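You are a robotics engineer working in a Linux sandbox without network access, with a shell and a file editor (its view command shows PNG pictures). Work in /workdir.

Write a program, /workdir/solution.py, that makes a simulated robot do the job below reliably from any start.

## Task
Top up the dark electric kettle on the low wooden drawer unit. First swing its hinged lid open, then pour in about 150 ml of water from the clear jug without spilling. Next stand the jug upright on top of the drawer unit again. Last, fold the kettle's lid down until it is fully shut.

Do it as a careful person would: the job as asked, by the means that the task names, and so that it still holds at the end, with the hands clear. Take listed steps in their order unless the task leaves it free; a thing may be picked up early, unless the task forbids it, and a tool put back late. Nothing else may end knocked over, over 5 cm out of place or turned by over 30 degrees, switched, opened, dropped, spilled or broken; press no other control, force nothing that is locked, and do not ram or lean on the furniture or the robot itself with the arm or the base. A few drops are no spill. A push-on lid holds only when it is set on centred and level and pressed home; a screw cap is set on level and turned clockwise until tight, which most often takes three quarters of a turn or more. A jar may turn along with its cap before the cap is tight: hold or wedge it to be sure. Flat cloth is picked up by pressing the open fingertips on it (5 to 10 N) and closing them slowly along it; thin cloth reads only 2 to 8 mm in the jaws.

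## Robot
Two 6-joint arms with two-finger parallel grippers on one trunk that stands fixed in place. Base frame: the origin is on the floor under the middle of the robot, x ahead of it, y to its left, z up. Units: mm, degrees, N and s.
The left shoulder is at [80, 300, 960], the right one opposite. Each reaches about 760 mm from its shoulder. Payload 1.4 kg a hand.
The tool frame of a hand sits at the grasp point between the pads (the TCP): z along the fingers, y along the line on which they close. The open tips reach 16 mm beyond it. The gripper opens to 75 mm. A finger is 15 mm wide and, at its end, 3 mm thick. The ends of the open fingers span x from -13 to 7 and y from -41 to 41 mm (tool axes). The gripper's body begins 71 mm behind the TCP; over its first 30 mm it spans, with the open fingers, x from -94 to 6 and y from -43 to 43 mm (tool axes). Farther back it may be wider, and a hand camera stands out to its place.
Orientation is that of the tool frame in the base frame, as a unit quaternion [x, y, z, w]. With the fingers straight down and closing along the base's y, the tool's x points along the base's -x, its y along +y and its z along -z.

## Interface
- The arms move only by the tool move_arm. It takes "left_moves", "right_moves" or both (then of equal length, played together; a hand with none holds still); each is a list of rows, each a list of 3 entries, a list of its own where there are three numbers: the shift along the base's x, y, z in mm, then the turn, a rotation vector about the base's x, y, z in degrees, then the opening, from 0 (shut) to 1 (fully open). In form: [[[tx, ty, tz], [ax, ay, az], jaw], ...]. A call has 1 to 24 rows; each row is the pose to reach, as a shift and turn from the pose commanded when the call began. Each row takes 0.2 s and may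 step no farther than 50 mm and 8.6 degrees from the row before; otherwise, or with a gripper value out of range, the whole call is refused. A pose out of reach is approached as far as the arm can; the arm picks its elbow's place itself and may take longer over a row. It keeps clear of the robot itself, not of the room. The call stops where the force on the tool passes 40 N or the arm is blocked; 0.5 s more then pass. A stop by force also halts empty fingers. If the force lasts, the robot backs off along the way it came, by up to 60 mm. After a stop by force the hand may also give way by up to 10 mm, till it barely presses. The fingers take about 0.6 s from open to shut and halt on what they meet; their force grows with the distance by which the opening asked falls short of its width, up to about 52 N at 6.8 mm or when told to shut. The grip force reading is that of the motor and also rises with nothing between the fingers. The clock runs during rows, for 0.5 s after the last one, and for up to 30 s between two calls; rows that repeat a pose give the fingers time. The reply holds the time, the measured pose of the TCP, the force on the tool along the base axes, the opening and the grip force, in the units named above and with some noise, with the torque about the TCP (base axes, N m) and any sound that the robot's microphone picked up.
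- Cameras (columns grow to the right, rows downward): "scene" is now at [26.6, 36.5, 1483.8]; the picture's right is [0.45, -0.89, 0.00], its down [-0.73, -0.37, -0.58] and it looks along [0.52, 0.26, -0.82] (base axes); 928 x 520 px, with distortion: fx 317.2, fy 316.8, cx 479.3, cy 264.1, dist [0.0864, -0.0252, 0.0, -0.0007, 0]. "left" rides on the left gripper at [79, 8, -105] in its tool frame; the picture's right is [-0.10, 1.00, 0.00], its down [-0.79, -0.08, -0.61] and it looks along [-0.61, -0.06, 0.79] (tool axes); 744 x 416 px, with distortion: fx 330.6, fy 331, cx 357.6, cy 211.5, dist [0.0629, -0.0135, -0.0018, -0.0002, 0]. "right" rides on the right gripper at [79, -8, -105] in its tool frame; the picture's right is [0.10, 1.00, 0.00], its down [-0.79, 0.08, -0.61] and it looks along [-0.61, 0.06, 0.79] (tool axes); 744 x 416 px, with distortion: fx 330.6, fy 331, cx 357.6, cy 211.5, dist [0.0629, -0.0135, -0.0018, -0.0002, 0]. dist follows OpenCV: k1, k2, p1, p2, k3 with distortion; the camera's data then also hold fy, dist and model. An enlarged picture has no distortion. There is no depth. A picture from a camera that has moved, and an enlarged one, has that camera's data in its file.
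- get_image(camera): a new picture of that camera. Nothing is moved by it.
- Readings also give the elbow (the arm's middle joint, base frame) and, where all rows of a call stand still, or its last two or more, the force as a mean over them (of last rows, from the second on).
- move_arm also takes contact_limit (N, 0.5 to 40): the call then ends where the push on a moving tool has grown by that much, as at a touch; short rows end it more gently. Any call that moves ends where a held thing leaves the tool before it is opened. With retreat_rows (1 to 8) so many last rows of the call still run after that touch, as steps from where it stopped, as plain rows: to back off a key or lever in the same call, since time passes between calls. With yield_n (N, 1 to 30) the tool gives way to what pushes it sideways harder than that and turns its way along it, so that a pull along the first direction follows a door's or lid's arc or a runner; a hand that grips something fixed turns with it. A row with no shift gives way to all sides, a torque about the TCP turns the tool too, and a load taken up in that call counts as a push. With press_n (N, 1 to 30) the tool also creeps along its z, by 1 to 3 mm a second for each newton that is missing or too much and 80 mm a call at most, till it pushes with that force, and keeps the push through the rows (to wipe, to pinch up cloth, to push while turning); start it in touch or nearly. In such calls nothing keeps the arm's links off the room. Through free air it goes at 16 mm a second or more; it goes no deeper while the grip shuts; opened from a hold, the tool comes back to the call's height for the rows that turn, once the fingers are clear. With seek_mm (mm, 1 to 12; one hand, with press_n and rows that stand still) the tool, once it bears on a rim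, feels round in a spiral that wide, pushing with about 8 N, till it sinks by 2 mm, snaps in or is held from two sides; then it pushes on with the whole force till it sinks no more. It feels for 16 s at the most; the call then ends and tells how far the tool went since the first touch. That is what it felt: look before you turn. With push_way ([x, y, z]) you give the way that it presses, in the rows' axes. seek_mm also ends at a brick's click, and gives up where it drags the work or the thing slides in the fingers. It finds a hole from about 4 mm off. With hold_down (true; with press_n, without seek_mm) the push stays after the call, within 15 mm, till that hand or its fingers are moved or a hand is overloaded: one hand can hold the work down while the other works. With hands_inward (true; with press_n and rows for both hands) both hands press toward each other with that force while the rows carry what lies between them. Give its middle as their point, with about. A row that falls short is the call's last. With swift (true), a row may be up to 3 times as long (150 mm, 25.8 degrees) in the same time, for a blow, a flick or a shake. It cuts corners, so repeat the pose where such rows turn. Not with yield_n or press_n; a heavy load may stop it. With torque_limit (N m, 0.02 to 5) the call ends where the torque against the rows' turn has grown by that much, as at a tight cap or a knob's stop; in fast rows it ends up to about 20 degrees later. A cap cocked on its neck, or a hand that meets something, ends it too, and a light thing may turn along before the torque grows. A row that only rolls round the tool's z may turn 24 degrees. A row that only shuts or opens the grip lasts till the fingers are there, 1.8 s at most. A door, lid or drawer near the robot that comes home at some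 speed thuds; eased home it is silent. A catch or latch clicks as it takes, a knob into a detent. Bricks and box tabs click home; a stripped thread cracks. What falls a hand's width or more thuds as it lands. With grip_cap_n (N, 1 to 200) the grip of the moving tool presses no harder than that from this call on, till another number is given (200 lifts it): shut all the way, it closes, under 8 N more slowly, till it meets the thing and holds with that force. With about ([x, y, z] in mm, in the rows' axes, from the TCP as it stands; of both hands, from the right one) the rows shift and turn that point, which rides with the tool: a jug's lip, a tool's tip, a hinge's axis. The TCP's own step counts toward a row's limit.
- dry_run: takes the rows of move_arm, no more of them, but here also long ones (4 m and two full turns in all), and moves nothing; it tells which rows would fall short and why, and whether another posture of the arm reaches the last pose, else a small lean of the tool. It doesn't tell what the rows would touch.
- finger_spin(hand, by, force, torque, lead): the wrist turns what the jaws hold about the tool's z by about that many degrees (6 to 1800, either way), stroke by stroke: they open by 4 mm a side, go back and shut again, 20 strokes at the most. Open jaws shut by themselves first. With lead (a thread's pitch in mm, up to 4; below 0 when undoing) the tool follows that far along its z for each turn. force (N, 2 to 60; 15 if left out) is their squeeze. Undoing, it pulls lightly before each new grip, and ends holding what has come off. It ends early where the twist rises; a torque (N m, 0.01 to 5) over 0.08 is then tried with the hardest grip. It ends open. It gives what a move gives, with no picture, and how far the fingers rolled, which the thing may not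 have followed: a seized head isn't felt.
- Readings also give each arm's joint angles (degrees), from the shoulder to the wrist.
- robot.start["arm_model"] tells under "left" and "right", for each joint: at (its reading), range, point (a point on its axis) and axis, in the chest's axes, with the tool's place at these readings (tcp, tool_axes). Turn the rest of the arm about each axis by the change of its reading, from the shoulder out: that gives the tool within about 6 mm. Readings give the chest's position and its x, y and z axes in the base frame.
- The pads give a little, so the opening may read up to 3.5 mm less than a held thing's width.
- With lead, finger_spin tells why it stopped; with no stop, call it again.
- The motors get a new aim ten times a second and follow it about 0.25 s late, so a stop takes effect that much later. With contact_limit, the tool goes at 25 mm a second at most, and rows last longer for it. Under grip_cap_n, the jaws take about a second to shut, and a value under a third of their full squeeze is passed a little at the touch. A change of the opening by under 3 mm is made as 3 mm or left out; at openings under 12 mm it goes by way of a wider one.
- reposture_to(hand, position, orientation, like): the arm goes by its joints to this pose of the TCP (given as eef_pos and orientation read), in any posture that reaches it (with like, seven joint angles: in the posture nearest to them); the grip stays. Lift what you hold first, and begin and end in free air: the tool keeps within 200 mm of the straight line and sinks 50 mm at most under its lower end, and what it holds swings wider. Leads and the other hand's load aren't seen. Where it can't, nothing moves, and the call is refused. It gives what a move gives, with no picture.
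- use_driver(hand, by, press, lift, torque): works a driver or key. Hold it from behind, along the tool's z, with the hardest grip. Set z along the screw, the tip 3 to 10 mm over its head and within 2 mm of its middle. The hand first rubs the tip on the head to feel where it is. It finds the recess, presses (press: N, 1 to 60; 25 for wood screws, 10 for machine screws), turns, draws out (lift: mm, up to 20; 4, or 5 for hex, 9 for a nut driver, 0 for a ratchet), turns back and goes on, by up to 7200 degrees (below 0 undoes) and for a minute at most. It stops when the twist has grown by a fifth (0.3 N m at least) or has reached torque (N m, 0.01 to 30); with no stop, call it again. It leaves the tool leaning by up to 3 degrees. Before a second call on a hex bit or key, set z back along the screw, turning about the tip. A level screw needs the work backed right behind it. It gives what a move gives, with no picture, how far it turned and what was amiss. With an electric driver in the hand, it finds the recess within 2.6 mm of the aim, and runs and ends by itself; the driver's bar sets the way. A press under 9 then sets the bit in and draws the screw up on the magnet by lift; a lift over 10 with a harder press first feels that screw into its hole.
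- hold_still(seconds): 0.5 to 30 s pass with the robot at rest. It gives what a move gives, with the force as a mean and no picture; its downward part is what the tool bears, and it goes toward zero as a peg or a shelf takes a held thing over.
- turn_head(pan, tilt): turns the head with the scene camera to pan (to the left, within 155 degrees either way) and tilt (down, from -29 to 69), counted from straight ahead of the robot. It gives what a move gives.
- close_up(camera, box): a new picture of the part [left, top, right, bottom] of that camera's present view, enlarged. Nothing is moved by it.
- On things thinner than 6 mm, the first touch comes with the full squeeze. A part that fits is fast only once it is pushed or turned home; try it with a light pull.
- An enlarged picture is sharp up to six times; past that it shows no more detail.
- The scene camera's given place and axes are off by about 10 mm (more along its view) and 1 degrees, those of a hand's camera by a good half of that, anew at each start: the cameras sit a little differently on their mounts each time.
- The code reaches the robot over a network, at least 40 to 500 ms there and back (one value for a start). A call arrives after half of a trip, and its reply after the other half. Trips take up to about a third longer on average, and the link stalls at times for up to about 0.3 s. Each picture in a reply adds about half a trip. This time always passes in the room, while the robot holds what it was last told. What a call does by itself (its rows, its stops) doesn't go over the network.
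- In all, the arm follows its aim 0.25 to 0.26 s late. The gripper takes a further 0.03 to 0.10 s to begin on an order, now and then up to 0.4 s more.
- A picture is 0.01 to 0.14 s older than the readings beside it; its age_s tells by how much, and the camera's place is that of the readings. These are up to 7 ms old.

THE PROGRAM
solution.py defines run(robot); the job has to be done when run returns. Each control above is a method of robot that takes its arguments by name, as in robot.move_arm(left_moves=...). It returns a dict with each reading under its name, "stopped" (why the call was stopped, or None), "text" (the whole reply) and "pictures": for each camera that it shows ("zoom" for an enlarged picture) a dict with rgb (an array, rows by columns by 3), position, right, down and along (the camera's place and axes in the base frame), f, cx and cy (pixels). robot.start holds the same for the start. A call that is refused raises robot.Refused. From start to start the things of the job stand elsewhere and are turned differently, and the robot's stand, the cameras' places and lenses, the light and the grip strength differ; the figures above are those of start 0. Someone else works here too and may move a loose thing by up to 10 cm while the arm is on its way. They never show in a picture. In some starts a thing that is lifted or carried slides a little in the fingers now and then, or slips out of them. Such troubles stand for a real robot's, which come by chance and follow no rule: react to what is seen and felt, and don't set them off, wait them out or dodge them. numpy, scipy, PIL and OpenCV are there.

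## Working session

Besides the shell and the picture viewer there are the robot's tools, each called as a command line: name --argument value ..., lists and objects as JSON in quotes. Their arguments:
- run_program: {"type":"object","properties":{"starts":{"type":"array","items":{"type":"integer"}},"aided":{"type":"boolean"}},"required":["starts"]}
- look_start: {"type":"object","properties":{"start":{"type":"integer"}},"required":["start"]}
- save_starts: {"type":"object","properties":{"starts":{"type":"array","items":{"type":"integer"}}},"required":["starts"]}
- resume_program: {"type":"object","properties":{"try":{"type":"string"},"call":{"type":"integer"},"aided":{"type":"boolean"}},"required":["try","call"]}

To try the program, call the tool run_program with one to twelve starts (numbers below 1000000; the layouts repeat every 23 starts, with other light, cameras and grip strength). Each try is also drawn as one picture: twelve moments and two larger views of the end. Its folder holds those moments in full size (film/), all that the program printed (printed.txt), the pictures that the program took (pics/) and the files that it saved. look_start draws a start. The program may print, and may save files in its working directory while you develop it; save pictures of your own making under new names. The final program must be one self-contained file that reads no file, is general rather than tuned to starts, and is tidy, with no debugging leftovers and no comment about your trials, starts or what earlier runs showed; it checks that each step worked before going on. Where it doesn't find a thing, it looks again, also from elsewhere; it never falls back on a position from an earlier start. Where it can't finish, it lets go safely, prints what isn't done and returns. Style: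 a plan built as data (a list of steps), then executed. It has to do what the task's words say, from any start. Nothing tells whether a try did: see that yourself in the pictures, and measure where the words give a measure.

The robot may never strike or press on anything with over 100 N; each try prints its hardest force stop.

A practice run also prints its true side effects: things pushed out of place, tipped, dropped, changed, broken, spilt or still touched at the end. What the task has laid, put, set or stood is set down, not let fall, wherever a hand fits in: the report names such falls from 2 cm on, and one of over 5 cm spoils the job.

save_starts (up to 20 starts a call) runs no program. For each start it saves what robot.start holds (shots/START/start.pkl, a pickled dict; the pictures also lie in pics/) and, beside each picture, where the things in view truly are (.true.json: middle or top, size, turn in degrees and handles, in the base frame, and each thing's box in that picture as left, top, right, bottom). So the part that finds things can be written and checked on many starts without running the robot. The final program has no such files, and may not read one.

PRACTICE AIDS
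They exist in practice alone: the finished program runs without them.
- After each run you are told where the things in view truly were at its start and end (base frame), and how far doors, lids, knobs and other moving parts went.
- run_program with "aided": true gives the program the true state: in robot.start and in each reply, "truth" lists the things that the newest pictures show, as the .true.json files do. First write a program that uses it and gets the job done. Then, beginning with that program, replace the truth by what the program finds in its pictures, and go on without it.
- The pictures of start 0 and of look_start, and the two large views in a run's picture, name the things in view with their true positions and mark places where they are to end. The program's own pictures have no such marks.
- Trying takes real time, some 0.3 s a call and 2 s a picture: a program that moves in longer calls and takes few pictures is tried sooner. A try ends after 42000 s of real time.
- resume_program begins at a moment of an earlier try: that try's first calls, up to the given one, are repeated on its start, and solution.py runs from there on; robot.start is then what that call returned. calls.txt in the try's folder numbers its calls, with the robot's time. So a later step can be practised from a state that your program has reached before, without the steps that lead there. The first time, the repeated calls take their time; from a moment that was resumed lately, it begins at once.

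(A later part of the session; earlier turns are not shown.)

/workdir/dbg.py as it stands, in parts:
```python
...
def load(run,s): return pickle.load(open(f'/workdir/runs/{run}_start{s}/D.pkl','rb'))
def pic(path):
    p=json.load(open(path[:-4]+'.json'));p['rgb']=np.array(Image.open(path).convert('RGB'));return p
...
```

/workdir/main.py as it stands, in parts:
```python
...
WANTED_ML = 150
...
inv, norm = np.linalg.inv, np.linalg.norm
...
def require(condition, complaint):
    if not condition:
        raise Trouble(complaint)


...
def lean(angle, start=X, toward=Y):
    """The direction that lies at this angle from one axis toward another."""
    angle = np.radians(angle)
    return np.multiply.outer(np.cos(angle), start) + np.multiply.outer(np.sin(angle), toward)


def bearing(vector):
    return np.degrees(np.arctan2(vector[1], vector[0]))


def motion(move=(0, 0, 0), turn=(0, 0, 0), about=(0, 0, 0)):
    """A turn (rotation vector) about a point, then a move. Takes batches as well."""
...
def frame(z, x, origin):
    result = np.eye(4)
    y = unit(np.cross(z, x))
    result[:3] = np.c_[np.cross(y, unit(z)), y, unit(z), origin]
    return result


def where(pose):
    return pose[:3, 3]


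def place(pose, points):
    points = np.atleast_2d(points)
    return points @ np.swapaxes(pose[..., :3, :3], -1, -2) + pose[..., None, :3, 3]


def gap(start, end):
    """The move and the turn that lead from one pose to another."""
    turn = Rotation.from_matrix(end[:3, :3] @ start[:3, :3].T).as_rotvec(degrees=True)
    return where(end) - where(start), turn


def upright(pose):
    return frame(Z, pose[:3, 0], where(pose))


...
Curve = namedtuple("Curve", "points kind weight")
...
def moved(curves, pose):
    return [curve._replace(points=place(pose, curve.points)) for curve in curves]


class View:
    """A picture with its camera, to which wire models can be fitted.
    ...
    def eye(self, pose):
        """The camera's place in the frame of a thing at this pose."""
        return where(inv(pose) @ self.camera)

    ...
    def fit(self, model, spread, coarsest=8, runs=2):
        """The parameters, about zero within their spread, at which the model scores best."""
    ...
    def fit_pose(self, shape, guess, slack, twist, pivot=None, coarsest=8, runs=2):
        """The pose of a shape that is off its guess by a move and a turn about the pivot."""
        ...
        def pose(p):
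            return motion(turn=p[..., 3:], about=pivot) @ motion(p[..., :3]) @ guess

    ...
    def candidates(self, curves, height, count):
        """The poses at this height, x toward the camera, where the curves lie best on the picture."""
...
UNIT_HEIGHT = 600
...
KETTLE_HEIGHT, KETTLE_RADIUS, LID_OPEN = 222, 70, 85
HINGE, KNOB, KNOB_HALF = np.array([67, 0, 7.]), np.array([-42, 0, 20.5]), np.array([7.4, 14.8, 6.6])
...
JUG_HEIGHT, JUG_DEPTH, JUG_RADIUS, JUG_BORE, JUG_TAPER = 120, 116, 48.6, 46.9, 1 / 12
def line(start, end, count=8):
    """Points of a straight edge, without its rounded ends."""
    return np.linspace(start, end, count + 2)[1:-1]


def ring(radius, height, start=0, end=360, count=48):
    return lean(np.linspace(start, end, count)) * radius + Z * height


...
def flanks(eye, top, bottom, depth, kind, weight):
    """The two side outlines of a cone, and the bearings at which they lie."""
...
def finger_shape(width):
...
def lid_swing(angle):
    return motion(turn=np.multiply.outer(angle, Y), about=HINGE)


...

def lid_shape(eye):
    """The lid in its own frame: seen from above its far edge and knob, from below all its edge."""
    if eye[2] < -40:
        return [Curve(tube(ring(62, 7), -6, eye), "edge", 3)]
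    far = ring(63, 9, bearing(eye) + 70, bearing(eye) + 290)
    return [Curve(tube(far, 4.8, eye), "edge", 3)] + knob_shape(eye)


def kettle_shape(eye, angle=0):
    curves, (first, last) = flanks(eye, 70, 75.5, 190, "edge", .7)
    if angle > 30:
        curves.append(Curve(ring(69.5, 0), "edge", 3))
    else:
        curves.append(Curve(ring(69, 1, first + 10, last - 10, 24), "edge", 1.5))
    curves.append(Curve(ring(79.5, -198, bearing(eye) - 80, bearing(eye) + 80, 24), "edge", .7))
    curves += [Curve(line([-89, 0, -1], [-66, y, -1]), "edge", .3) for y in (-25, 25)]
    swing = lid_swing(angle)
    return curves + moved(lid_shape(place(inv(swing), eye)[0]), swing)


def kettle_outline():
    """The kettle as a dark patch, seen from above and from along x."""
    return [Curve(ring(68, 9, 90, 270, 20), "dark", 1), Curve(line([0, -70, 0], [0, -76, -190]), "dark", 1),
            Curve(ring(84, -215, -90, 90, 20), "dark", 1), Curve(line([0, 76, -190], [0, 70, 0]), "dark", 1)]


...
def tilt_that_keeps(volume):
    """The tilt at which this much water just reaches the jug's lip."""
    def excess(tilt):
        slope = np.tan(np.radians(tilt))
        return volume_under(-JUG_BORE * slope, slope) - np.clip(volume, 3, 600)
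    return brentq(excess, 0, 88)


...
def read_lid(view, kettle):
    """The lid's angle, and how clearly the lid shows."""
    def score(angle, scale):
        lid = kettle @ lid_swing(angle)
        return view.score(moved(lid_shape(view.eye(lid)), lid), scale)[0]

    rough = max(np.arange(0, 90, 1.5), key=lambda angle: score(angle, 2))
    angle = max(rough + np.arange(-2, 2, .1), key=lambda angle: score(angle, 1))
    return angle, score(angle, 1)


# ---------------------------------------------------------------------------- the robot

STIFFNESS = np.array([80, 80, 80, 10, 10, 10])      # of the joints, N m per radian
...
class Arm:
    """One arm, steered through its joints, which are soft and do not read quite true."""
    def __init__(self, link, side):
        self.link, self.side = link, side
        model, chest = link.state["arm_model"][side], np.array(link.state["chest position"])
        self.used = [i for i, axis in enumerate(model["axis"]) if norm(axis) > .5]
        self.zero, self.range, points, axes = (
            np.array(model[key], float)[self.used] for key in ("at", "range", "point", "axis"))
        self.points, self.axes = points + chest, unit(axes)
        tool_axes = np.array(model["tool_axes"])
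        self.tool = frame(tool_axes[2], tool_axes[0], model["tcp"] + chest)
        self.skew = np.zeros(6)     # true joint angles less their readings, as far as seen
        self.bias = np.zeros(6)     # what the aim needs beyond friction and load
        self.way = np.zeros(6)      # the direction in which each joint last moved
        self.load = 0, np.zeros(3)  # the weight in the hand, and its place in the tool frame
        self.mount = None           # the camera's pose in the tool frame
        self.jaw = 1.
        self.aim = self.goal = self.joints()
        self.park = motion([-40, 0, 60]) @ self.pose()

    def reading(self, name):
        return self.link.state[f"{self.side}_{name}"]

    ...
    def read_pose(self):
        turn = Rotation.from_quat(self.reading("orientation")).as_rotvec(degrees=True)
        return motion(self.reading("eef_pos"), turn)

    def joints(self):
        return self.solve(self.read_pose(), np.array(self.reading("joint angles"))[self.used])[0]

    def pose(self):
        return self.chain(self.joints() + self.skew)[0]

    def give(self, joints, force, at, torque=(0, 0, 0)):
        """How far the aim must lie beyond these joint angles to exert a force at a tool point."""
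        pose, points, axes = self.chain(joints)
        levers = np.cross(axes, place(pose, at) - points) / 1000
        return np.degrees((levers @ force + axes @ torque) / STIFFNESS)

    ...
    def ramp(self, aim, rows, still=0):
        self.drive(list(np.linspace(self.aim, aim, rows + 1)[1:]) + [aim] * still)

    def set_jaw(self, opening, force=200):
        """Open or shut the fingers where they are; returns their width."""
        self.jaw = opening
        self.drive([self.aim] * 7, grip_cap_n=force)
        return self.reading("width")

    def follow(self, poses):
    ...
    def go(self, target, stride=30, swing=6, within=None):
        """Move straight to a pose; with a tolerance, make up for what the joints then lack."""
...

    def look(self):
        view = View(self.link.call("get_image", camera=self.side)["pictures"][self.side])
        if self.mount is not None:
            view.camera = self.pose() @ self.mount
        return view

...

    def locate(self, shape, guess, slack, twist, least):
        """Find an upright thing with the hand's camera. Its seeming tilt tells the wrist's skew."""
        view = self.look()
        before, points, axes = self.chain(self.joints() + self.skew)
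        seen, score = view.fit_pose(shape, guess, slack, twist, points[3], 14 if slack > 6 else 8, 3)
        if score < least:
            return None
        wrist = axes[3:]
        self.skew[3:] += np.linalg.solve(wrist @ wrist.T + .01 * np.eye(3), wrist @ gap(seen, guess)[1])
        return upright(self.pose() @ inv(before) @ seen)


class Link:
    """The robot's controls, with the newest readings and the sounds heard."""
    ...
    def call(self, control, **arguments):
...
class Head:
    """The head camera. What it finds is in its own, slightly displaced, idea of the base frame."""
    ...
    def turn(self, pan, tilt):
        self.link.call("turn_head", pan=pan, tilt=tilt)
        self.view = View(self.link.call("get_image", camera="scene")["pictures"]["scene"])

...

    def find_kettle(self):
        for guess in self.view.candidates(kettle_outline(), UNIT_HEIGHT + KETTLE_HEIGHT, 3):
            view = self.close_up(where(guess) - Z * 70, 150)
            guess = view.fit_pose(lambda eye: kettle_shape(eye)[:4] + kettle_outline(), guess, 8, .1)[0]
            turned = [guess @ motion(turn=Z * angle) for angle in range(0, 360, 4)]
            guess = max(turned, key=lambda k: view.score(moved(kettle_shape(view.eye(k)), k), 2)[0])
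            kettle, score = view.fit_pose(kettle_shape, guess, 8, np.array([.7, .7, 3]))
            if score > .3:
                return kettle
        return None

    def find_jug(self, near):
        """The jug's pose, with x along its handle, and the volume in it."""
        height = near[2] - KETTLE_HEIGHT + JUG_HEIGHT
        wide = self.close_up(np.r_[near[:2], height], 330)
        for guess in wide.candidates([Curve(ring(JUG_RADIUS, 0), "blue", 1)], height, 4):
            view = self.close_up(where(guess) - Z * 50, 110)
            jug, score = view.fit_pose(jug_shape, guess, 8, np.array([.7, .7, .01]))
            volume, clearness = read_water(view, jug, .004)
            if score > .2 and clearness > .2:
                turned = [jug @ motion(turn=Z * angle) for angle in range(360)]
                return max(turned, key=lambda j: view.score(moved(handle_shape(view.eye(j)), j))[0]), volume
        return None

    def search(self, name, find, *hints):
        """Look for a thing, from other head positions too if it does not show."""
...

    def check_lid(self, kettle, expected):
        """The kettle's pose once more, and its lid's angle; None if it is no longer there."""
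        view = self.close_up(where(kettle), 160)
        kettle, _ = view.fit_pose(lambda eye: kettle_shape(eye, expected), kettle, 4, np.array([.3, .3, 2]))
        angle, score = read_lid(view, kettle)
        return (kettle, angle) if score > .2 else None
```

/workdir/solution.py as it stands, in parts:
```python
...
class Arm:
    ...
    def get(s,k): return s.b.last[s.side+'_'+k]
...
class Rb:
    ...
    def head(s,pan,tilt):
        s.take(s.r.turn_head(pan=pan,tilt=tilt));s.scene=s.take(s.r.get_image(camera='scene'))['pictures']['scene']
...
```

```bash
cd /workdir && python - <<'E'
s=open('main.py').read()

# knob face
s=s.replace('''def lid_shape(eye):''','''def knob_face():
    """The end of the knob that faces the right hand, a dark square."""
    corners = KNOB + KNOB_HALF * np.array([[1, -1, 1], [-1, -1, 1], [-1, -1, -1], [1, -1, -1], [1, -1, 1]])
    return [Curve(line(start, end, 6), "dark", 1) for start, end in zip(corners, corners[1:])]


def lid_shape(eye):''')

a=s.index('    def look(self):');b=s.index('    def locate(')
s=s[:a]+'''    def push(self, joints, force=(0, 0, 0), at=(0, 0, 0), torque=(0, 0, 0), rows=2):
        """Stay at these joint angles and bear on what the hand touches."""
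        self.ramp(joints + self.bias + self.give(joints, force, at, torque), rows)

    def withdraw(self):
        """Stop pushing, let go, leave by the way out that was noted last, and park."""
        if self.way_out is not None:
            self.load = 0, np.zeros(3)
            self.push(self.joints(), rows=6)
            if self.reading("width") > 2:
                self.set_jaw(.5)
            way_out, self.way_out = self.way_out, None
            self.go(self.pose() @ motion(way_out), 20)
        self.jaw = 1.
        self.go(self.park, 36, 7)

    def look(self):
        view = View(self.link.call("get_image", camera=self.side)["pictures"][self.side])
        if self.mount is not None:
            view.camera = self.pose() @ self.mount
        return view

    def calibrate_camera(self):
        """Learn the camera's place on the hand from where the open fingers show."""
        start = self.pose()
        for lift in (25, 50, 75):
            if self.mount is not None:
                break
            view = self.look()
            view.camera = inv(self.read_pose()) @ view.camera
            curves = finger_shape(self.reading("width"))
            error, score = view.fit(lambda p: moved(curves, motion(p)), np.full(3, 6), runs=4)
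            if score > .42:
                self.mount = motion(-error) @ view.camera
            else:
                self.go(motion(Z * lift) @ start @ motion(turn=Y * -lift / 3))
        require(self.mount is not None, f"the {self.side} fingers do not show in their camera")
        if norm(gap(self.pose(), start)[0]) > 5:
            self.go(start)

'''+s[b:]
s=s.replace('''        self.jaw = 1.
        self.aim''','''        self.offset = np.zeros(3)   # where this arm finds things, less where the head sees them
        self.way_out = None         # the move, in tool axes, that takes the fingers clear
        self.jaw = 1.
        self.aim''')
s=s.replace('''        if score < least:
            return None
''','''        require(score > least, f"the {self.side} camera does not show what the hand came for")
''')

a=s.index('    def find_kettle(self):');b=s.index('    def find_jug(')
s=s[:a]+'''    def find_kettle(self):
        """The kettle's pose and its lid's angle."""
        for guess in self.view.candidates(kettle_outline(), UNIT_HEIGHT + KETTLE_HEIGHT, 3):
            view = self.close_up(where(guess) - Z * 45, 165)
            guess = view.fit_pose(lambda eye: kettle_outline(), guess, 8, .1)[0]

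            def merit(choice):
                return view.score(moved(kettle_shape(view.eye(choice[0]), choice[1]), choice[0]), 4)[0]

            turned = [guess @ motion(turn=Z * yaw) for yaw in range(0, 360, 4)]
            kettle, angle = max(product(turned, (0, LID_OPEN)), key=merit)
            for slack in (8, 2):
                kettle, score = view.fit_pose(lambda eye: kettle_shape(eye, angle), kettle, slack,
                                              np.array([.1, .1, .4]) * slack)
                angle = read_lid(view, kettle)
            if score > .3:
                return upright(kettle), angle
        return None

'''+s[b:]
s=s.replace('''    """The lid's angle, and how clearly the lid shows."""''','''    """The lid's angle."""''')
s=s.replace('''    angle = max(rough + np.arange(-2, 2, .1), key=lambda angle: score(angle, 1))
    return angle, score(angle, 1)
''','''    return max(rough + np.arange(-2, 2, .1), key=lambda angle: score(angle, 1))
''')
s=s[:s.index('\n    def check_lid(')]
s+='''

# ---------------------------------------------------------------------------- the job

FINGERTIP = np.array([-2, 2.8, 16])     # the spot of the shut fingers that bears on the spout
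ON_SPOUT = frame(lean(50, -Z, X), -Y, [-78, 0, -.5]) @ motion(-FINGERTIP)       # kettle frame
ON_KNOB = frame(lean(25, Y, -Z), -Z, [-42, -2, 29])                             # lid frame
PINCH = np.array([0, 0, 8])             # the spot of the fingers that holds the knob
WALL = lean(5, Z, X)
ON_RIM = frame(-lean(35, WALL, Y), Y, 48 * X + 6 * Y - 16 * WALL)               # jug frame


class Job:
    """What is known about the things, and the steps that work on them."""

    def __init__(self, robot):
        self.link = Link(robot)
        self.head = Head(self.link)
        self.left, self.right = Arm(self.link, "left"), Arm(self.link, "right")
        self.kettle = self.lid_angle = self.jug = None      # as the head sees them
        self.first_volume = self.volume = None              # of the water in the jug
        self.spout_pose = None                              # the left hand's, on the spout
        self.hinged = self.knob_grip = None                 # the kettle and the grip, to the right arm
        self.held = self.stand = None                       # the jug in the tool frame, and where it stood

    # What is so

    def see_kettle(self):
        self.kettle, self.lid_angle = self.head.search("kettle", self.head.find_kettle)

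    def lid_is_open(self):
        self.see_kettle()
        return self.lid_angle > LID_OPEN - 10

    def lid_is_shut(self):
        self.see_kettle()
        return self.lid_angle < 1.3

    def water_is_poured(self):
        self.jug, self.volume = self.head.search("jug", self.head.find_jug, where(self.kettle))
        if self.first_volume is None:
            self.first_volume = self.volume
        return self.first_volume - self.volume > WANTED_ML - 15

    # The lid

    def reach_for_spout(self):
        """Bring the left fingertips just over the spout, unless the lid is already off its catch."""
        left = self.left
        if self.lid_angle > 30:
            return
        kettle = motion(left.offset) @ self.kettle
        left.go(kettle @ motion([-45, 0, 95]) @ ON_SPOUT, within=4)
        left.calibrate_camera()
        kettle = left.locate(kettle_shape, kettle, 14, 2.5, .3)
        left.jaw, left.way_out = 0., ON_SPOUT[:3, :3].T @ [-40, 0, 70]
        left.go(kettle @ motion([-12, 0, 30]) @ ON_SPOUT, 20, within=2)
        kettle = left.locate(kettle_shape, kettle, 4, .7, .3)
        left.offset = where(kettle) - where(self.kettle)
        self.spout_pose = kettle @ ON_SPOUT

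    def find_knob(self, lid, span):
        view = self.right.look()
        axis = np.arange(-span, span, .6)
        shifts = np.array(list(product(axis, [0], axis)))
        merit = view.score(moved(knob_face(), lid @ motion(shifts)), 2)
        require(merit.max() > .45, "the lid's knob does not show in the right camera")
        return view, lid @ motion(shifts[merit.argmax()])

    def grip_knob(self):
        right, swing = self.right, lid_swing(self.lid_angle)
        lid = motion(right.offset) @ self.kettle @ swing
        right.go(lid @ motion([0, -100, 62]) @ ON_KNOB, within=4)
        right.calibrate_camera()
        view, lid = self.find_knob(lid, 45)
        seen = view.fit_pose(lid_shape, lid, 7, 1.5, place(lid, KNOB)[0], 4)[0]
        lid = motion(place(seen, KNOB)[0] - place(lid, KNOB)[0]) @ lid
        right.jaw, right.way_out = .55, ON_KNOB[:3, :3].T @ [0, -80, 40]
        right.go(lid @ motion([0, -28, 27]) @ ON_KNOB, 20, within=2)
        lid = self.find_knob(lid, 18)[1]
        right.go(lid @ motion([0, 0, 3]) @ ON_KNOB, 12, within=1.5)
        right.go(lid @ motion([0, 0, -4]) @ ON_KNOB, 4)
        require(11 < right.set_jaw(0) < 18, "the fingers missed the lid's knob")
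        self.hinged, self.knob_grip = lid @ inv(swing), inv(lid) @ right.pose()
        right.offset = where(self.hinged) - where(self.kettle)

    def felt_angle(self):
        """The lid's angle, going by the hand on its knob."""
        require(self.right.reading("width") > 10, "the knob slipped out of the fingers")
        shut, now = where(self.knob_grip) - HINGE, where(inv(self.hinged) @ self.right.pose()) - HINGE
        return bearing([-now[0], now[2]]) - bearing([-shut[0], shut[2]])

    def swing_lid(self, angle):
        start = self.felt_angle()
        angles = np.linspace(start, angle, 2 + int(abs(angle - start) / 4))[1:]
        self.right.follow([self.hinged @ lid_swing(a) @ self.knob_grip for a in angles])

    def hold_kettle_down(self):
        left = self.left
        left.go(motion(Z * 6) @ self.spout_pose, 12, within=1.5)
        left.go(motion(Z * -4) @ self.spout_pose, 4)
        rest = left.joints()
        for force in (3, 6, 10, 14, 18):
            left.push(rest, -Z * force, FINGERTIP)
            miss = place(left.pose(), FINGERTIP) - place(self.spout_pose, FINGERTIP)
            require(norm(miss) < 22, "the left hand slipped off the spout")

    def unlatch_lid(self):
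        """Pull at the knob, harder and harder, until the lid follows the hand."""
        right = self.right
        if self.lid_angle > 30:
            return
        self.hold_kettle_down()
        rest, hinge_axis = right.joints(), self.hinged[:3, 1]
        for force in range(3, 24):
            right.push(rest, Z * force, PINCH, hinge_axis * min(1.1, .12 * force))
            if self.felt_angle() > 4:
                break
        right.push(right.joints(), Z * 3, PINCH, rows=4)
        self.swing_lid(15)
        require(self.felt_angle() > 9, "the lid's catch did not give")
        self.left.withdraw()

    def raise_lid(self):
        self.right.set_jaw(0, 25)
        self.swing_lid(LID_OPEN + 2)

    def lower_lid(self):
        self.right.set_jaw(0, 25)
        self.swing_lid(5)

    def press_lid_home(self):
        right, self.link.heard = self.right, ""
        rest = right.joints()
        for force in range(2, 24, 2):
            right.push(rest, -Z * force, PINCH)
            if "click" in self.link.heard:
                break

    # The jug

    def see_jug_in_hand(self):
        """Measure how the jug hangs in the fingers, where it may have slid."""
        left = self.left
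        require(2 < left.reading("width") < 8, "the jug is not in the fingers")
        view = left.look()
        view.camera = inv(left.pose() @ self.held) @ view.camera
        seen, score = view.fit_pose(jug_shape, np.eye(4), np.array([1, 2.5, 2.5]),
                                    np.array([3, 1.5, .01]), where(ON_RIM))
        require(score > .15, "the jug does not show in the hand")
        self.held = self.held @ seen

    def carry(self, jug, stride=18, swing=4, within=None):
        self.left.go(jug @ inv(self.held), stride, swing, within)

    def over_stand(self, height):
        """The jug over the place where it stood, drawn back from the spout when it is high."""
        return motion(Z * height - self.kettle[:3, 0] * min(25, height / 6)) @ self.stand

    def grip_jug(self):
        """Pinch the rim on its left, beside the handle, which must not face the lid in the pour."""
        left = self.left
        choices = [self.jug @ motion(turn=-Z * aside) for aside in (-45, -36, *range(40, 131, 10))]
        jug = motion(left.offset) @ max(choices, key=lambda pose: pose[:3, 0] @ lean(92))
        left.go(jug @ motion([0, 45, 190]) @ ON_RIM)
        left.calibrate_camera()
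        left.go(jug @ motion([0, 45, 95]) @ ON_RIM, within=4)
        jug = left.locate(jug_shape, jug, 10, np.array([2, 2, .01]), .22)
        left.jaw, left.way_out = .5, ON_RIM[:3, :3].T @ [0, 20, 190]
        left.go(jug @ motion([0, 10, 48]) @ ON_RIM, 20, within=2)
        jug = left.locate(jug_shape, jug, 4, np.array([1, 1, .01]), .22)
        left.go(jug @ ON_RIM, 12, within=1.5)
        self.held = inv(left.pose()) @ jug
        self.see_jug_in_hand_open = left.look()
        require(2 < left.set_jaw(0) < 8, "the fingers missed the jug's rim")
        self.held = inv(ON_RIM)
        self.see_jug_in_hand()
        self.stand = upright(left.pose() @ self.held), left.skew.copy()

    def lift_jug(self):
        left = self.left
        left.load = 1.9 + self.volume / 100, place(self.held, -Z * 80)[0]
        self.carry(self.over_stand(30), 10)
        self.see_jug_in_hand()
        self.carry(self.over_stand(240))
        self.see_jug_in_hand()

    def pouring(self, kettle, tilt, back=0):
        """The jug at this tilt, its lip over the kettle's mouth and its wall clear of the rim."""
        height = 12 + min((KETTLE_RADIUS + 5) * np.tan(np.radians(85 - tilt)), JUG_HEIGHT * lean(tilt)[0])
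        return kettle @ frame(lean(tilt, Z, -Y), lean(tilt, Y, Z), [-18, back - 5, height]) @ motion(X * JUG_RADIUS)

    def pour(self):
        left = self.left
        kettle = motion(left.offset) @ self.kettle
        onset = tilt_that_keeps(self.volume)
        ready = onset - 15
        self.carry(motion(Z * 20) @ self.pouring(kettle, ready, 80), within=4)
        kettle = left.locate(lambda eye: kettle_shape(eye, self.lid_angle), kettle, 8, 2, .2)
        self.see_jug_in_hand()
        self.carry(self.pouring(kettle, ready), within=2)
        left.look()
        last = tilt_that_keeps(self.first_volume - WANTED_ML) + 1
        left.follow([self.pouring(kettle, t) @ inv(self.held) for t in np.arange(ready, onset - 4, 1.5)])
        left.look()
        weight, at = left.load
        for tilt in np.linspace(onset - 3, last, 3)[1:]:
            left.load = weight - (self.volume - self.first_volume + WANTED_ML) / 100 * (tilt - onset) / (last - onset), at
            left.follow([self.pouring(kettle, t) @ inv(self.held) for t in np.linspace(tilt - (last - onset + 3) / 2, tilt, 10)[1:]])
            left.look()
        for _ in range(3):
            self.link.call("hold_still", seconds=1.5)
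            left.look()
        left.follow([self.pouring(kettle, t) @ inv(self.held) for t in np.arange(last - 4, ready, -4)])
        left.look()

    def stand_jug_down(self):
        left = self.left
        self.carry(self.over_stand(240))
        left.skew = self.stand_skew
        self.see_jug_in_hand()
        self.carry(self.over_stand(60))
        self.see_jug_in_hand()
        self.carry(self.over_stand(10), 12, within=2)
        left.load = 0, np.zeros(3)
        self.carry(motion(Z * -2) @ self.stand, 3)
        left.set_jaw(.5)
        self.held = None

    def clear_hands(self):
        if self.held is not None and self.stand is not None and self.left.reading("width") > 2:
            self.stand_jug_down()
        self.held = self.stand = None
        for arm in (self.left, self.right):
            if norm(gap(arm.pose(), arm.park)[0]) > 40:
                arm.withdraw()


Stage = namedtuple("Stage", "goal reached steps")

PLAN = [
    Stage("open the lid", Job.lid_is_open,
          [Job.reach_for_spout, Job.grip_knob, Job.unlatch_lid, Job.raise_lid]),
    Stage("pour the water and stand the jug down", Job.water_is_poured,
          [Job.grip_jug, Job.lift_jug, Job.pour, Job.stand_jug_down]),
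    Stage("shut the lid", Job.lid_is_shut,
          [Job.grip_knob, Job.lower_lid, Job.press_lid_home]),
]
ATTEMPTS = 4


def carry_out(job, stage):
    """Work through the stage's steps, from a fresh look each time, until its goal shows."""
    for _ in range(ATTEMPTS):
        if stage.reached(job):
            return
        try:
            for step in stage.steps:
                step(job)
        except Trouble as trouble:
            print(f"Trying to {stage.goal}: {trouble}.")
        job.clear_hands()
    require(stage.reached(job), "the attempts are used up")


def run(robot):
    job = Job(robot)
    for number, stage in enumerate(PLAN):
        try:
            carry_out(job, stage)
        except Trouble as trouble:
            print(f"Stopped, as {trouble}. Not done: {'; '.join(s.goal for s in PLAN[number:])}.")
            return
    print(f"Done: about {job.first_volume - job.volume:.0f} ml poured, the jug stands, the lid is shut.")
'''
s=s.replace("self.stand = upright(left.pose() @ self.held), left.skew.copy()","self.stand, self.stand_skew = upright(left.pose() @ self.held), left.skew.copy()")
open('main.py','w').write(s)
E
cat > dev.py <<'E'


# ------------------------------------------------------------------ DEV LOGGING
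import pickle as _pk, sys as _sys, os as _os
np.set_printoptions(precision=1, suppress=True, linewidth=200)
_T={};_LOG=[];_OUT=open('log.txt','w');_J=[None];_N=[0];_STEP=['']
def _p(*a): print(*a,file=_OUT,flush=True)
def _f(v): return ' '.join('%.1f'%x for x in np.ravel(v))
def _truth():
    if not _T: return ''
    l,k,j=_T.get('kettle lid'),_T.get('electric kettle'),_T.get('water jug');s=''
    if l: s+=' lid %.1f'%l['now']
    if k: s+=' K %s t%s y%s'%(_f(k['centre']),k['tilt'],k['yaw'])
    if j: s+=' J %s t%s y%s'%(_f(j['centre']),j['tilt'],j['yaw'])
    return s
_call=Link.call
def _call2(self,control,**a):
    r=_call(self,control,**a);_N[0]+=1
    for t in r.get('truth') or []: _T[t['name']]=t
    if control in('move_arm','hold_still'):
        side='right' if 'right_moves' in a else 'left'
        extra=[x for x in r['text'].split('\n') if not x.startswith(('left','right','chest','head ','clock'))]
        _p('   #%d t%.1f %s n%d P %s F %s w%.1f |%s'%(_N[0],r['clock'],side[0],len(a.get(side+'_moves',[])),_f(r[side+'_eef_pos']),_f(r[side+'_force']),r[side+'_width'],_truth()),*extra)
    return r
Link.call=_call2
_look=Arm.look
def _look2(self):
    v=_look(self);j=_J[0]
    _LOG.append(dict(n=_N[0],step=_STEP[0],side=self.side,camera=v.camera.copy(),tool=self.pose(),read=self.read_pose(),skew=self.skew.copy(),T=dict(_T),held=None if j.held is None else j.held.copy(),width=self.reading('width'),volume=j.volume,kettle=j.kettle,offset=self.offset.copy(),clock=self.link.state['clock'],q=self.joints()))
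    _pk.dump(_LOG,open('looks.pkl','wb'));_p('   look #%d %s'%(_N[0],self.side))
    return v
Arm.look=_look2
_fp=View.fit_pose
def _fp2(self,shape,guess,slack,twist,pivot=None,coarsest=8,runs=2):
    P,sc=_fp(self,shape,guess,slack,twist,pivot,coarsest,runs)
    if coarsest>2: _p('   fit %s sc %.2f move %s turn %s'%(shape.__name__,sc,*map(_f,gap(guess,P))))
    return P,sc
View.fit_pose=_fp2
def _wrap(fn):
    def g(job,*a):
        _J[0]=job;_STEP[0]=fn.__name__;_p('>>',fn.__name__,'#%d'%_N[0])
        try: r=fn(job,*a)
        except Trouble as e: _p('!!',e);raise
        _p('<<',fn.__name__,r,'lid',None if job.lid_angle is None else '%.1f'%job.lid_angle,'V',None if job.volume is None else '%.1f'%job.volume,'offL',_f(job.left.offset),'offR',_f(job.right.offset),'skew',_f(job.left.skew[3:]),'|',_truth())
        return r
    return g
PLAN=[Stage(s.goal,_wrap(s.reached),[_wrap(x) for x in s.steps]) for s in PLAN]
Job.clear_hands=_wrap(Job.clear_hands)
E
cat main.py dev.py > solution.py; python -c "import ast;ast.parse(open('solution.py').read())"
cat > t6.py <<'E'
from dbg import *
class FH(Head):
    def __init__(s,sc,z):s.view=View(sc);s.z=z;s.n=0
    def close_up(s,m,reach):s.n+=1;return View(s.z)
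for s in [0,1,5,7,12,16,20,15]:
    D=load('017',s);h=FH(D['scene'],D['kettle']);t=time.time();K,a=h.find_kettle();print(s,h.n,where(K)-np.array(D['T']['kettle lid']['centre'])+Z*8,'%.1f %.1f %.1fs'%(bearing(K[:3,0]),a,time.time()-t))
P='runs/016_start0/pics/'
for z in('041','118'):
    h=FH(pic(P+'002_scene.png'),pic(P+z+'_zoom.png'));K,a=h.find_kettle();print(where(K),bearing(K[:3,0]),a)
E
python t6.py
```

```text
0 1 [ 3.  -6.4 -3.3] -38.3 -0.2 2.0s
1 1 [7.6 6.5 0.7] -38.7 0.2 1.9s
5 1 [-6.9 -9.7  7. ] -40.0 0.3 1.8s
7 1 [-8.7 -2.5 25. ] -58.4 0.0 2.0s
12 1 [  5.2  -7.7 -13.4] -40.2 0.2 1.9s
16 1 [-2.7  2.4  8.8] -39.2 0.4 2.1s
20 1 [ 0.9 -5.5 -1.4] -40.3 0.3 1.8s
15 1 [-13.8   3.4  -8.7] -37.7 -0.2 1.8s
[534.8 -23.  814.9] 116.71052790418385 -2.0
[536.9 -21.9 815.6] -42.66464909567163 84.9
```

```bash
cd /workdir && python - <<'E'
s=open('main.py').read()
a=s.index('def kettle_shape(');b=s.index('def kettle_outline(')
s=s[:a]+'''def kettle_body(eye, angle=0):
    """The parts of the kettle that look the same however it is turned."""
    curves, (first, last) = flanks(eye, 70, 75.5, 190, "edge", .7)
    if angle > 30:
        curves.append(Curve(ring(69.5, 0), "edge", 3))
    else:
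        curves.append(Curve(ring(69, 1, first + 10, last - 10, 24), "edge", 1.5))
    return curves + [Curve(ring(79.5, -198, bearing(eye) - 80, bearing(eye) + 80, 24), "edge", .7)]


def kettle_shape(eye, angle=0):
    swing = lid_swing(angle)
    spout = [Curve(line([-89, 0, -1], [-66, y, -1]), "edge", .3) for y in (-25, 25)]
    return kettle_body(eye, angle) + spout + moved(lid_shape(place(inv(swing), eye)[0]), swing)


'''+s[b:]
a=s.index('    def find_kettle(self):');b=s.index('    def find_jug(')
s=s[:a]+'''    def find_kettle(self):
        """The kettle's pose and its lid's angle."""
        for guess in self.view.candidates(kettle_outline(), UNIT_HEIGHT + KETTLE_HEIGHT, 3):
            view = self.close_up(where(guess) - Z * 45, 165)
            fits = [fit_kettle(view, guess, angle) for angle in (0, LID_OPEN)]
            kettle, angle, score = max(fits, key=lambda fit: fit[2])
            if score > .3:
                return upright(kettle), angle
        return None

'''+s[b:]
s=s.replace('''# ---------------------------------------------------------------------------- the robot
''','''def fit_kettle(view, guess, angle):
    """The kettle's pose, lid angle and score, from a rough place and angle and any turn."""
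    def shape(eye):
        return kettle_shape(eye, angle)

    def round_parts(eye):
        return kettle_body(eye, angle) + (lid_shape(eye)[:1] if angle < 30 else [])

    guess = view.fit_pose(round_parts, guess, 9, np.array([.5, .5, .01]), coarsest=14)[0]
    turned = [guess @ motion(turn=Z * yaw) for yaw in range(0, 360, 3)]
    kettle = max(turned, key=lambda pose: view.score(moved(shape(view.eye(pose)), pose), 2)[0])
    for slack in (5, 2):
        kettle, score = view.fit_pose(shape, kettle, slack, np.array([.1, .1, .6]) * slack, None, 4, 1)
        angle = read_lid(view, kettle)
    return kettle, angle, score


# ---------------------------------------------------------------------------- the robot
''').replace('''score(angle, 1))


def fit_kettle''','''score(angle, 1))


def fit_kettle''')
open('main.py','w').write(s)
E
cat >> t6.py <<'E'
for z in('041','118'):
    v=View(pic(P+z+'_zoom.png'));print([(round(bearing(k[:3,0])),round(a,1),round(s,2)) for k,a,s in [fit_kettle(v,motion([533,-17,822],Z*180),a) for a in(0,85)]])
v=View(D['kettle']);print([(round(bearing(k[:3,0])),round(a,1),round(s,2)) for k,a,s in [fit_kettle(v,motion([533,-17,822],Z*180),a) for a in(0,85)]])
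E
python t6.py
```

```text
0 1 [ 3.3 -6.5 -3.6] -38.1 -0.3 2.4s
1 1 [7.8 6.5 0.5] -38.7 0.2 2.3s
5 1 [ 0.4 -9.  -0.4] -38.4 -0.8 2.7s
7 1 [-9.4 -2.4 25.6] -38.1 -0.4 2.7s
12 1 [  5.3  -7.7 -13.6] -40.2 0.2 2.6s
16 1 [1.2 2.4 5.4] -38.2 -0.7 2.8s
20 1 [ 9.8 -4.8 -9.4] -38.0 -0.6 2.5s
15 1 [-14.3   3.3  -7.8] -37.8 -0.4 2.8s
[536.5 -21.6 814.8] -43.0046272866325 84.9
[537.2 -21.9 815.2] -42.77939604361231 84.8
[(175, np.float64(0.0), np.float64(0.31)), (-43, np.float64(84.8), np.float64(0.43))]
[(112, np.float64(-0.1), np.float64(0.3)), (-43, np.float64(84.8), np.float64(0.39))]
[(-38, np.float64(-0.4), np.float64(0.42)), (172, np.float64(87.9), np.float64(0.29))]
```

```bash
cd /workdir && cat main.py dev.py > solution.py && python -c "import solution"
```

```text
(no output)
```

run_program --starts '[0]' --aided true

```text
start 0: the program ran to its end; ended at 170 s after 135 calls; force stops 0; side effects: none; picture: runs/018_start0/film.png
truly, at the start (base frame, mm): kettle lid middle [533.0, -17.0, 830.0], turned to -0.0 degrees (shut 0.0, open 85.0); water jug middle [382.0, 80.0, 660.0], turned 54.0 degrees; electric kettle middle [551.0, -32.0, 719.0], turned -40.0 degrees; pedestal top top [607.0, 49.0, 600.0], turned -45.0 degrees; tissue pack middle [590.0, 187.0, 761.0], turned -137.0 degrees; tissue pack middle [590.0, 187.0, 726.0], turned -133.0 degrees; tissue pack middle [590.0, 187.0, 691.0], turned -137.0 degrees; tissue pack middle [590.0, 187.0, 656.0], turned -133.0 degrees; cup lid middle [700.0, -403.0, 894.0], turned -135.0 degrees; clear tub middle [598.0, 202.0, 670.0], turned -135.0 degrees; takeaway cup middle [700.0, -403.0, 805.0], turned -135.0 degrees; tissue pack middle [590.0, 187.0, 621.0], turned -137.0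 degrees; small card box middle [757.0, -304.0, 767.0], turned -105.0 degrees; pedestal key middle [550.0, -234.0, 538.0], turned -135.0 degrees; pedestal lock middle [565.0, -222.0, 538.0], turned to 90.0 degrees (shut 0.0, open 90.0); kettle switch middle [617.0, -88.0, 639.0], turned to 0.0 degrees (shut 0.0, open 14.0)
truly, at the end (base frame, mm): kettle lid middle [583.0, -55.0, 896.0], turned to 84.2 degrees (shut 0.0, open 85.0); water jug middle [367.0, 88.0, 660.0], turned 59.0 degrees; electric kettle middle [551.0, -31.0, 719.0], turned -39.0 degrees; cup lid middle [700.0, -403.0, 894.0], turned -135.0 degrees; takeaway cup middle [700.0, -403.0, 805.0], turned -135.0 degrees; small card box middle [757.0, -304.0, 767.0], turned -105.0 degrees
truly, parts that move: kettle lid turns from 0 (shut) to 85 (open) degrees: -0 at the start, -0 to 85 on the way, 84.2 at the end; pedestal lock turns from 0 (shut) to 90 (open) degrees: 90 at the start, 90 to 90 on the way, 90 at the end; kettle switch turns from 0 (shut) to 14 (open) degrees: 0 at the start, 0 to 0 on the way, 0 at the end; pedestal top drawer slides from 0 (shut) to 330 (open) mm: 0 at the start, 0 to 0 on the way, 0 at the end; desk lamp head turns from 0 (shut) to 60 (open) degrees: 48 at the start, 48 to 48 on the way, 48 at the end; desk lamp power button slides from 0 (shut) to 2 (open) mm: -0 at the start, -0 to -0 on the way, -0 at the end; pedestal middle drawer slides from 0 (shut) to 330 (open) mm: 0 at the start, 0 to 0 on the way, 0 at the end
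Trying to pour the water and stand the jug down: the jug does not show in the hand.
Trying to pour the water and stand the jug down: the fingers missed the jug's rim.
Trying to pour the water and stand the jug down: the left camera does not show what the hand came for.
Trying to pour the water and stand the jug down: the left camera does not show what the hand came for.
Stopped, as the attempts are used up. Not done: pour the water and stand the jug down; shut the lid.
```

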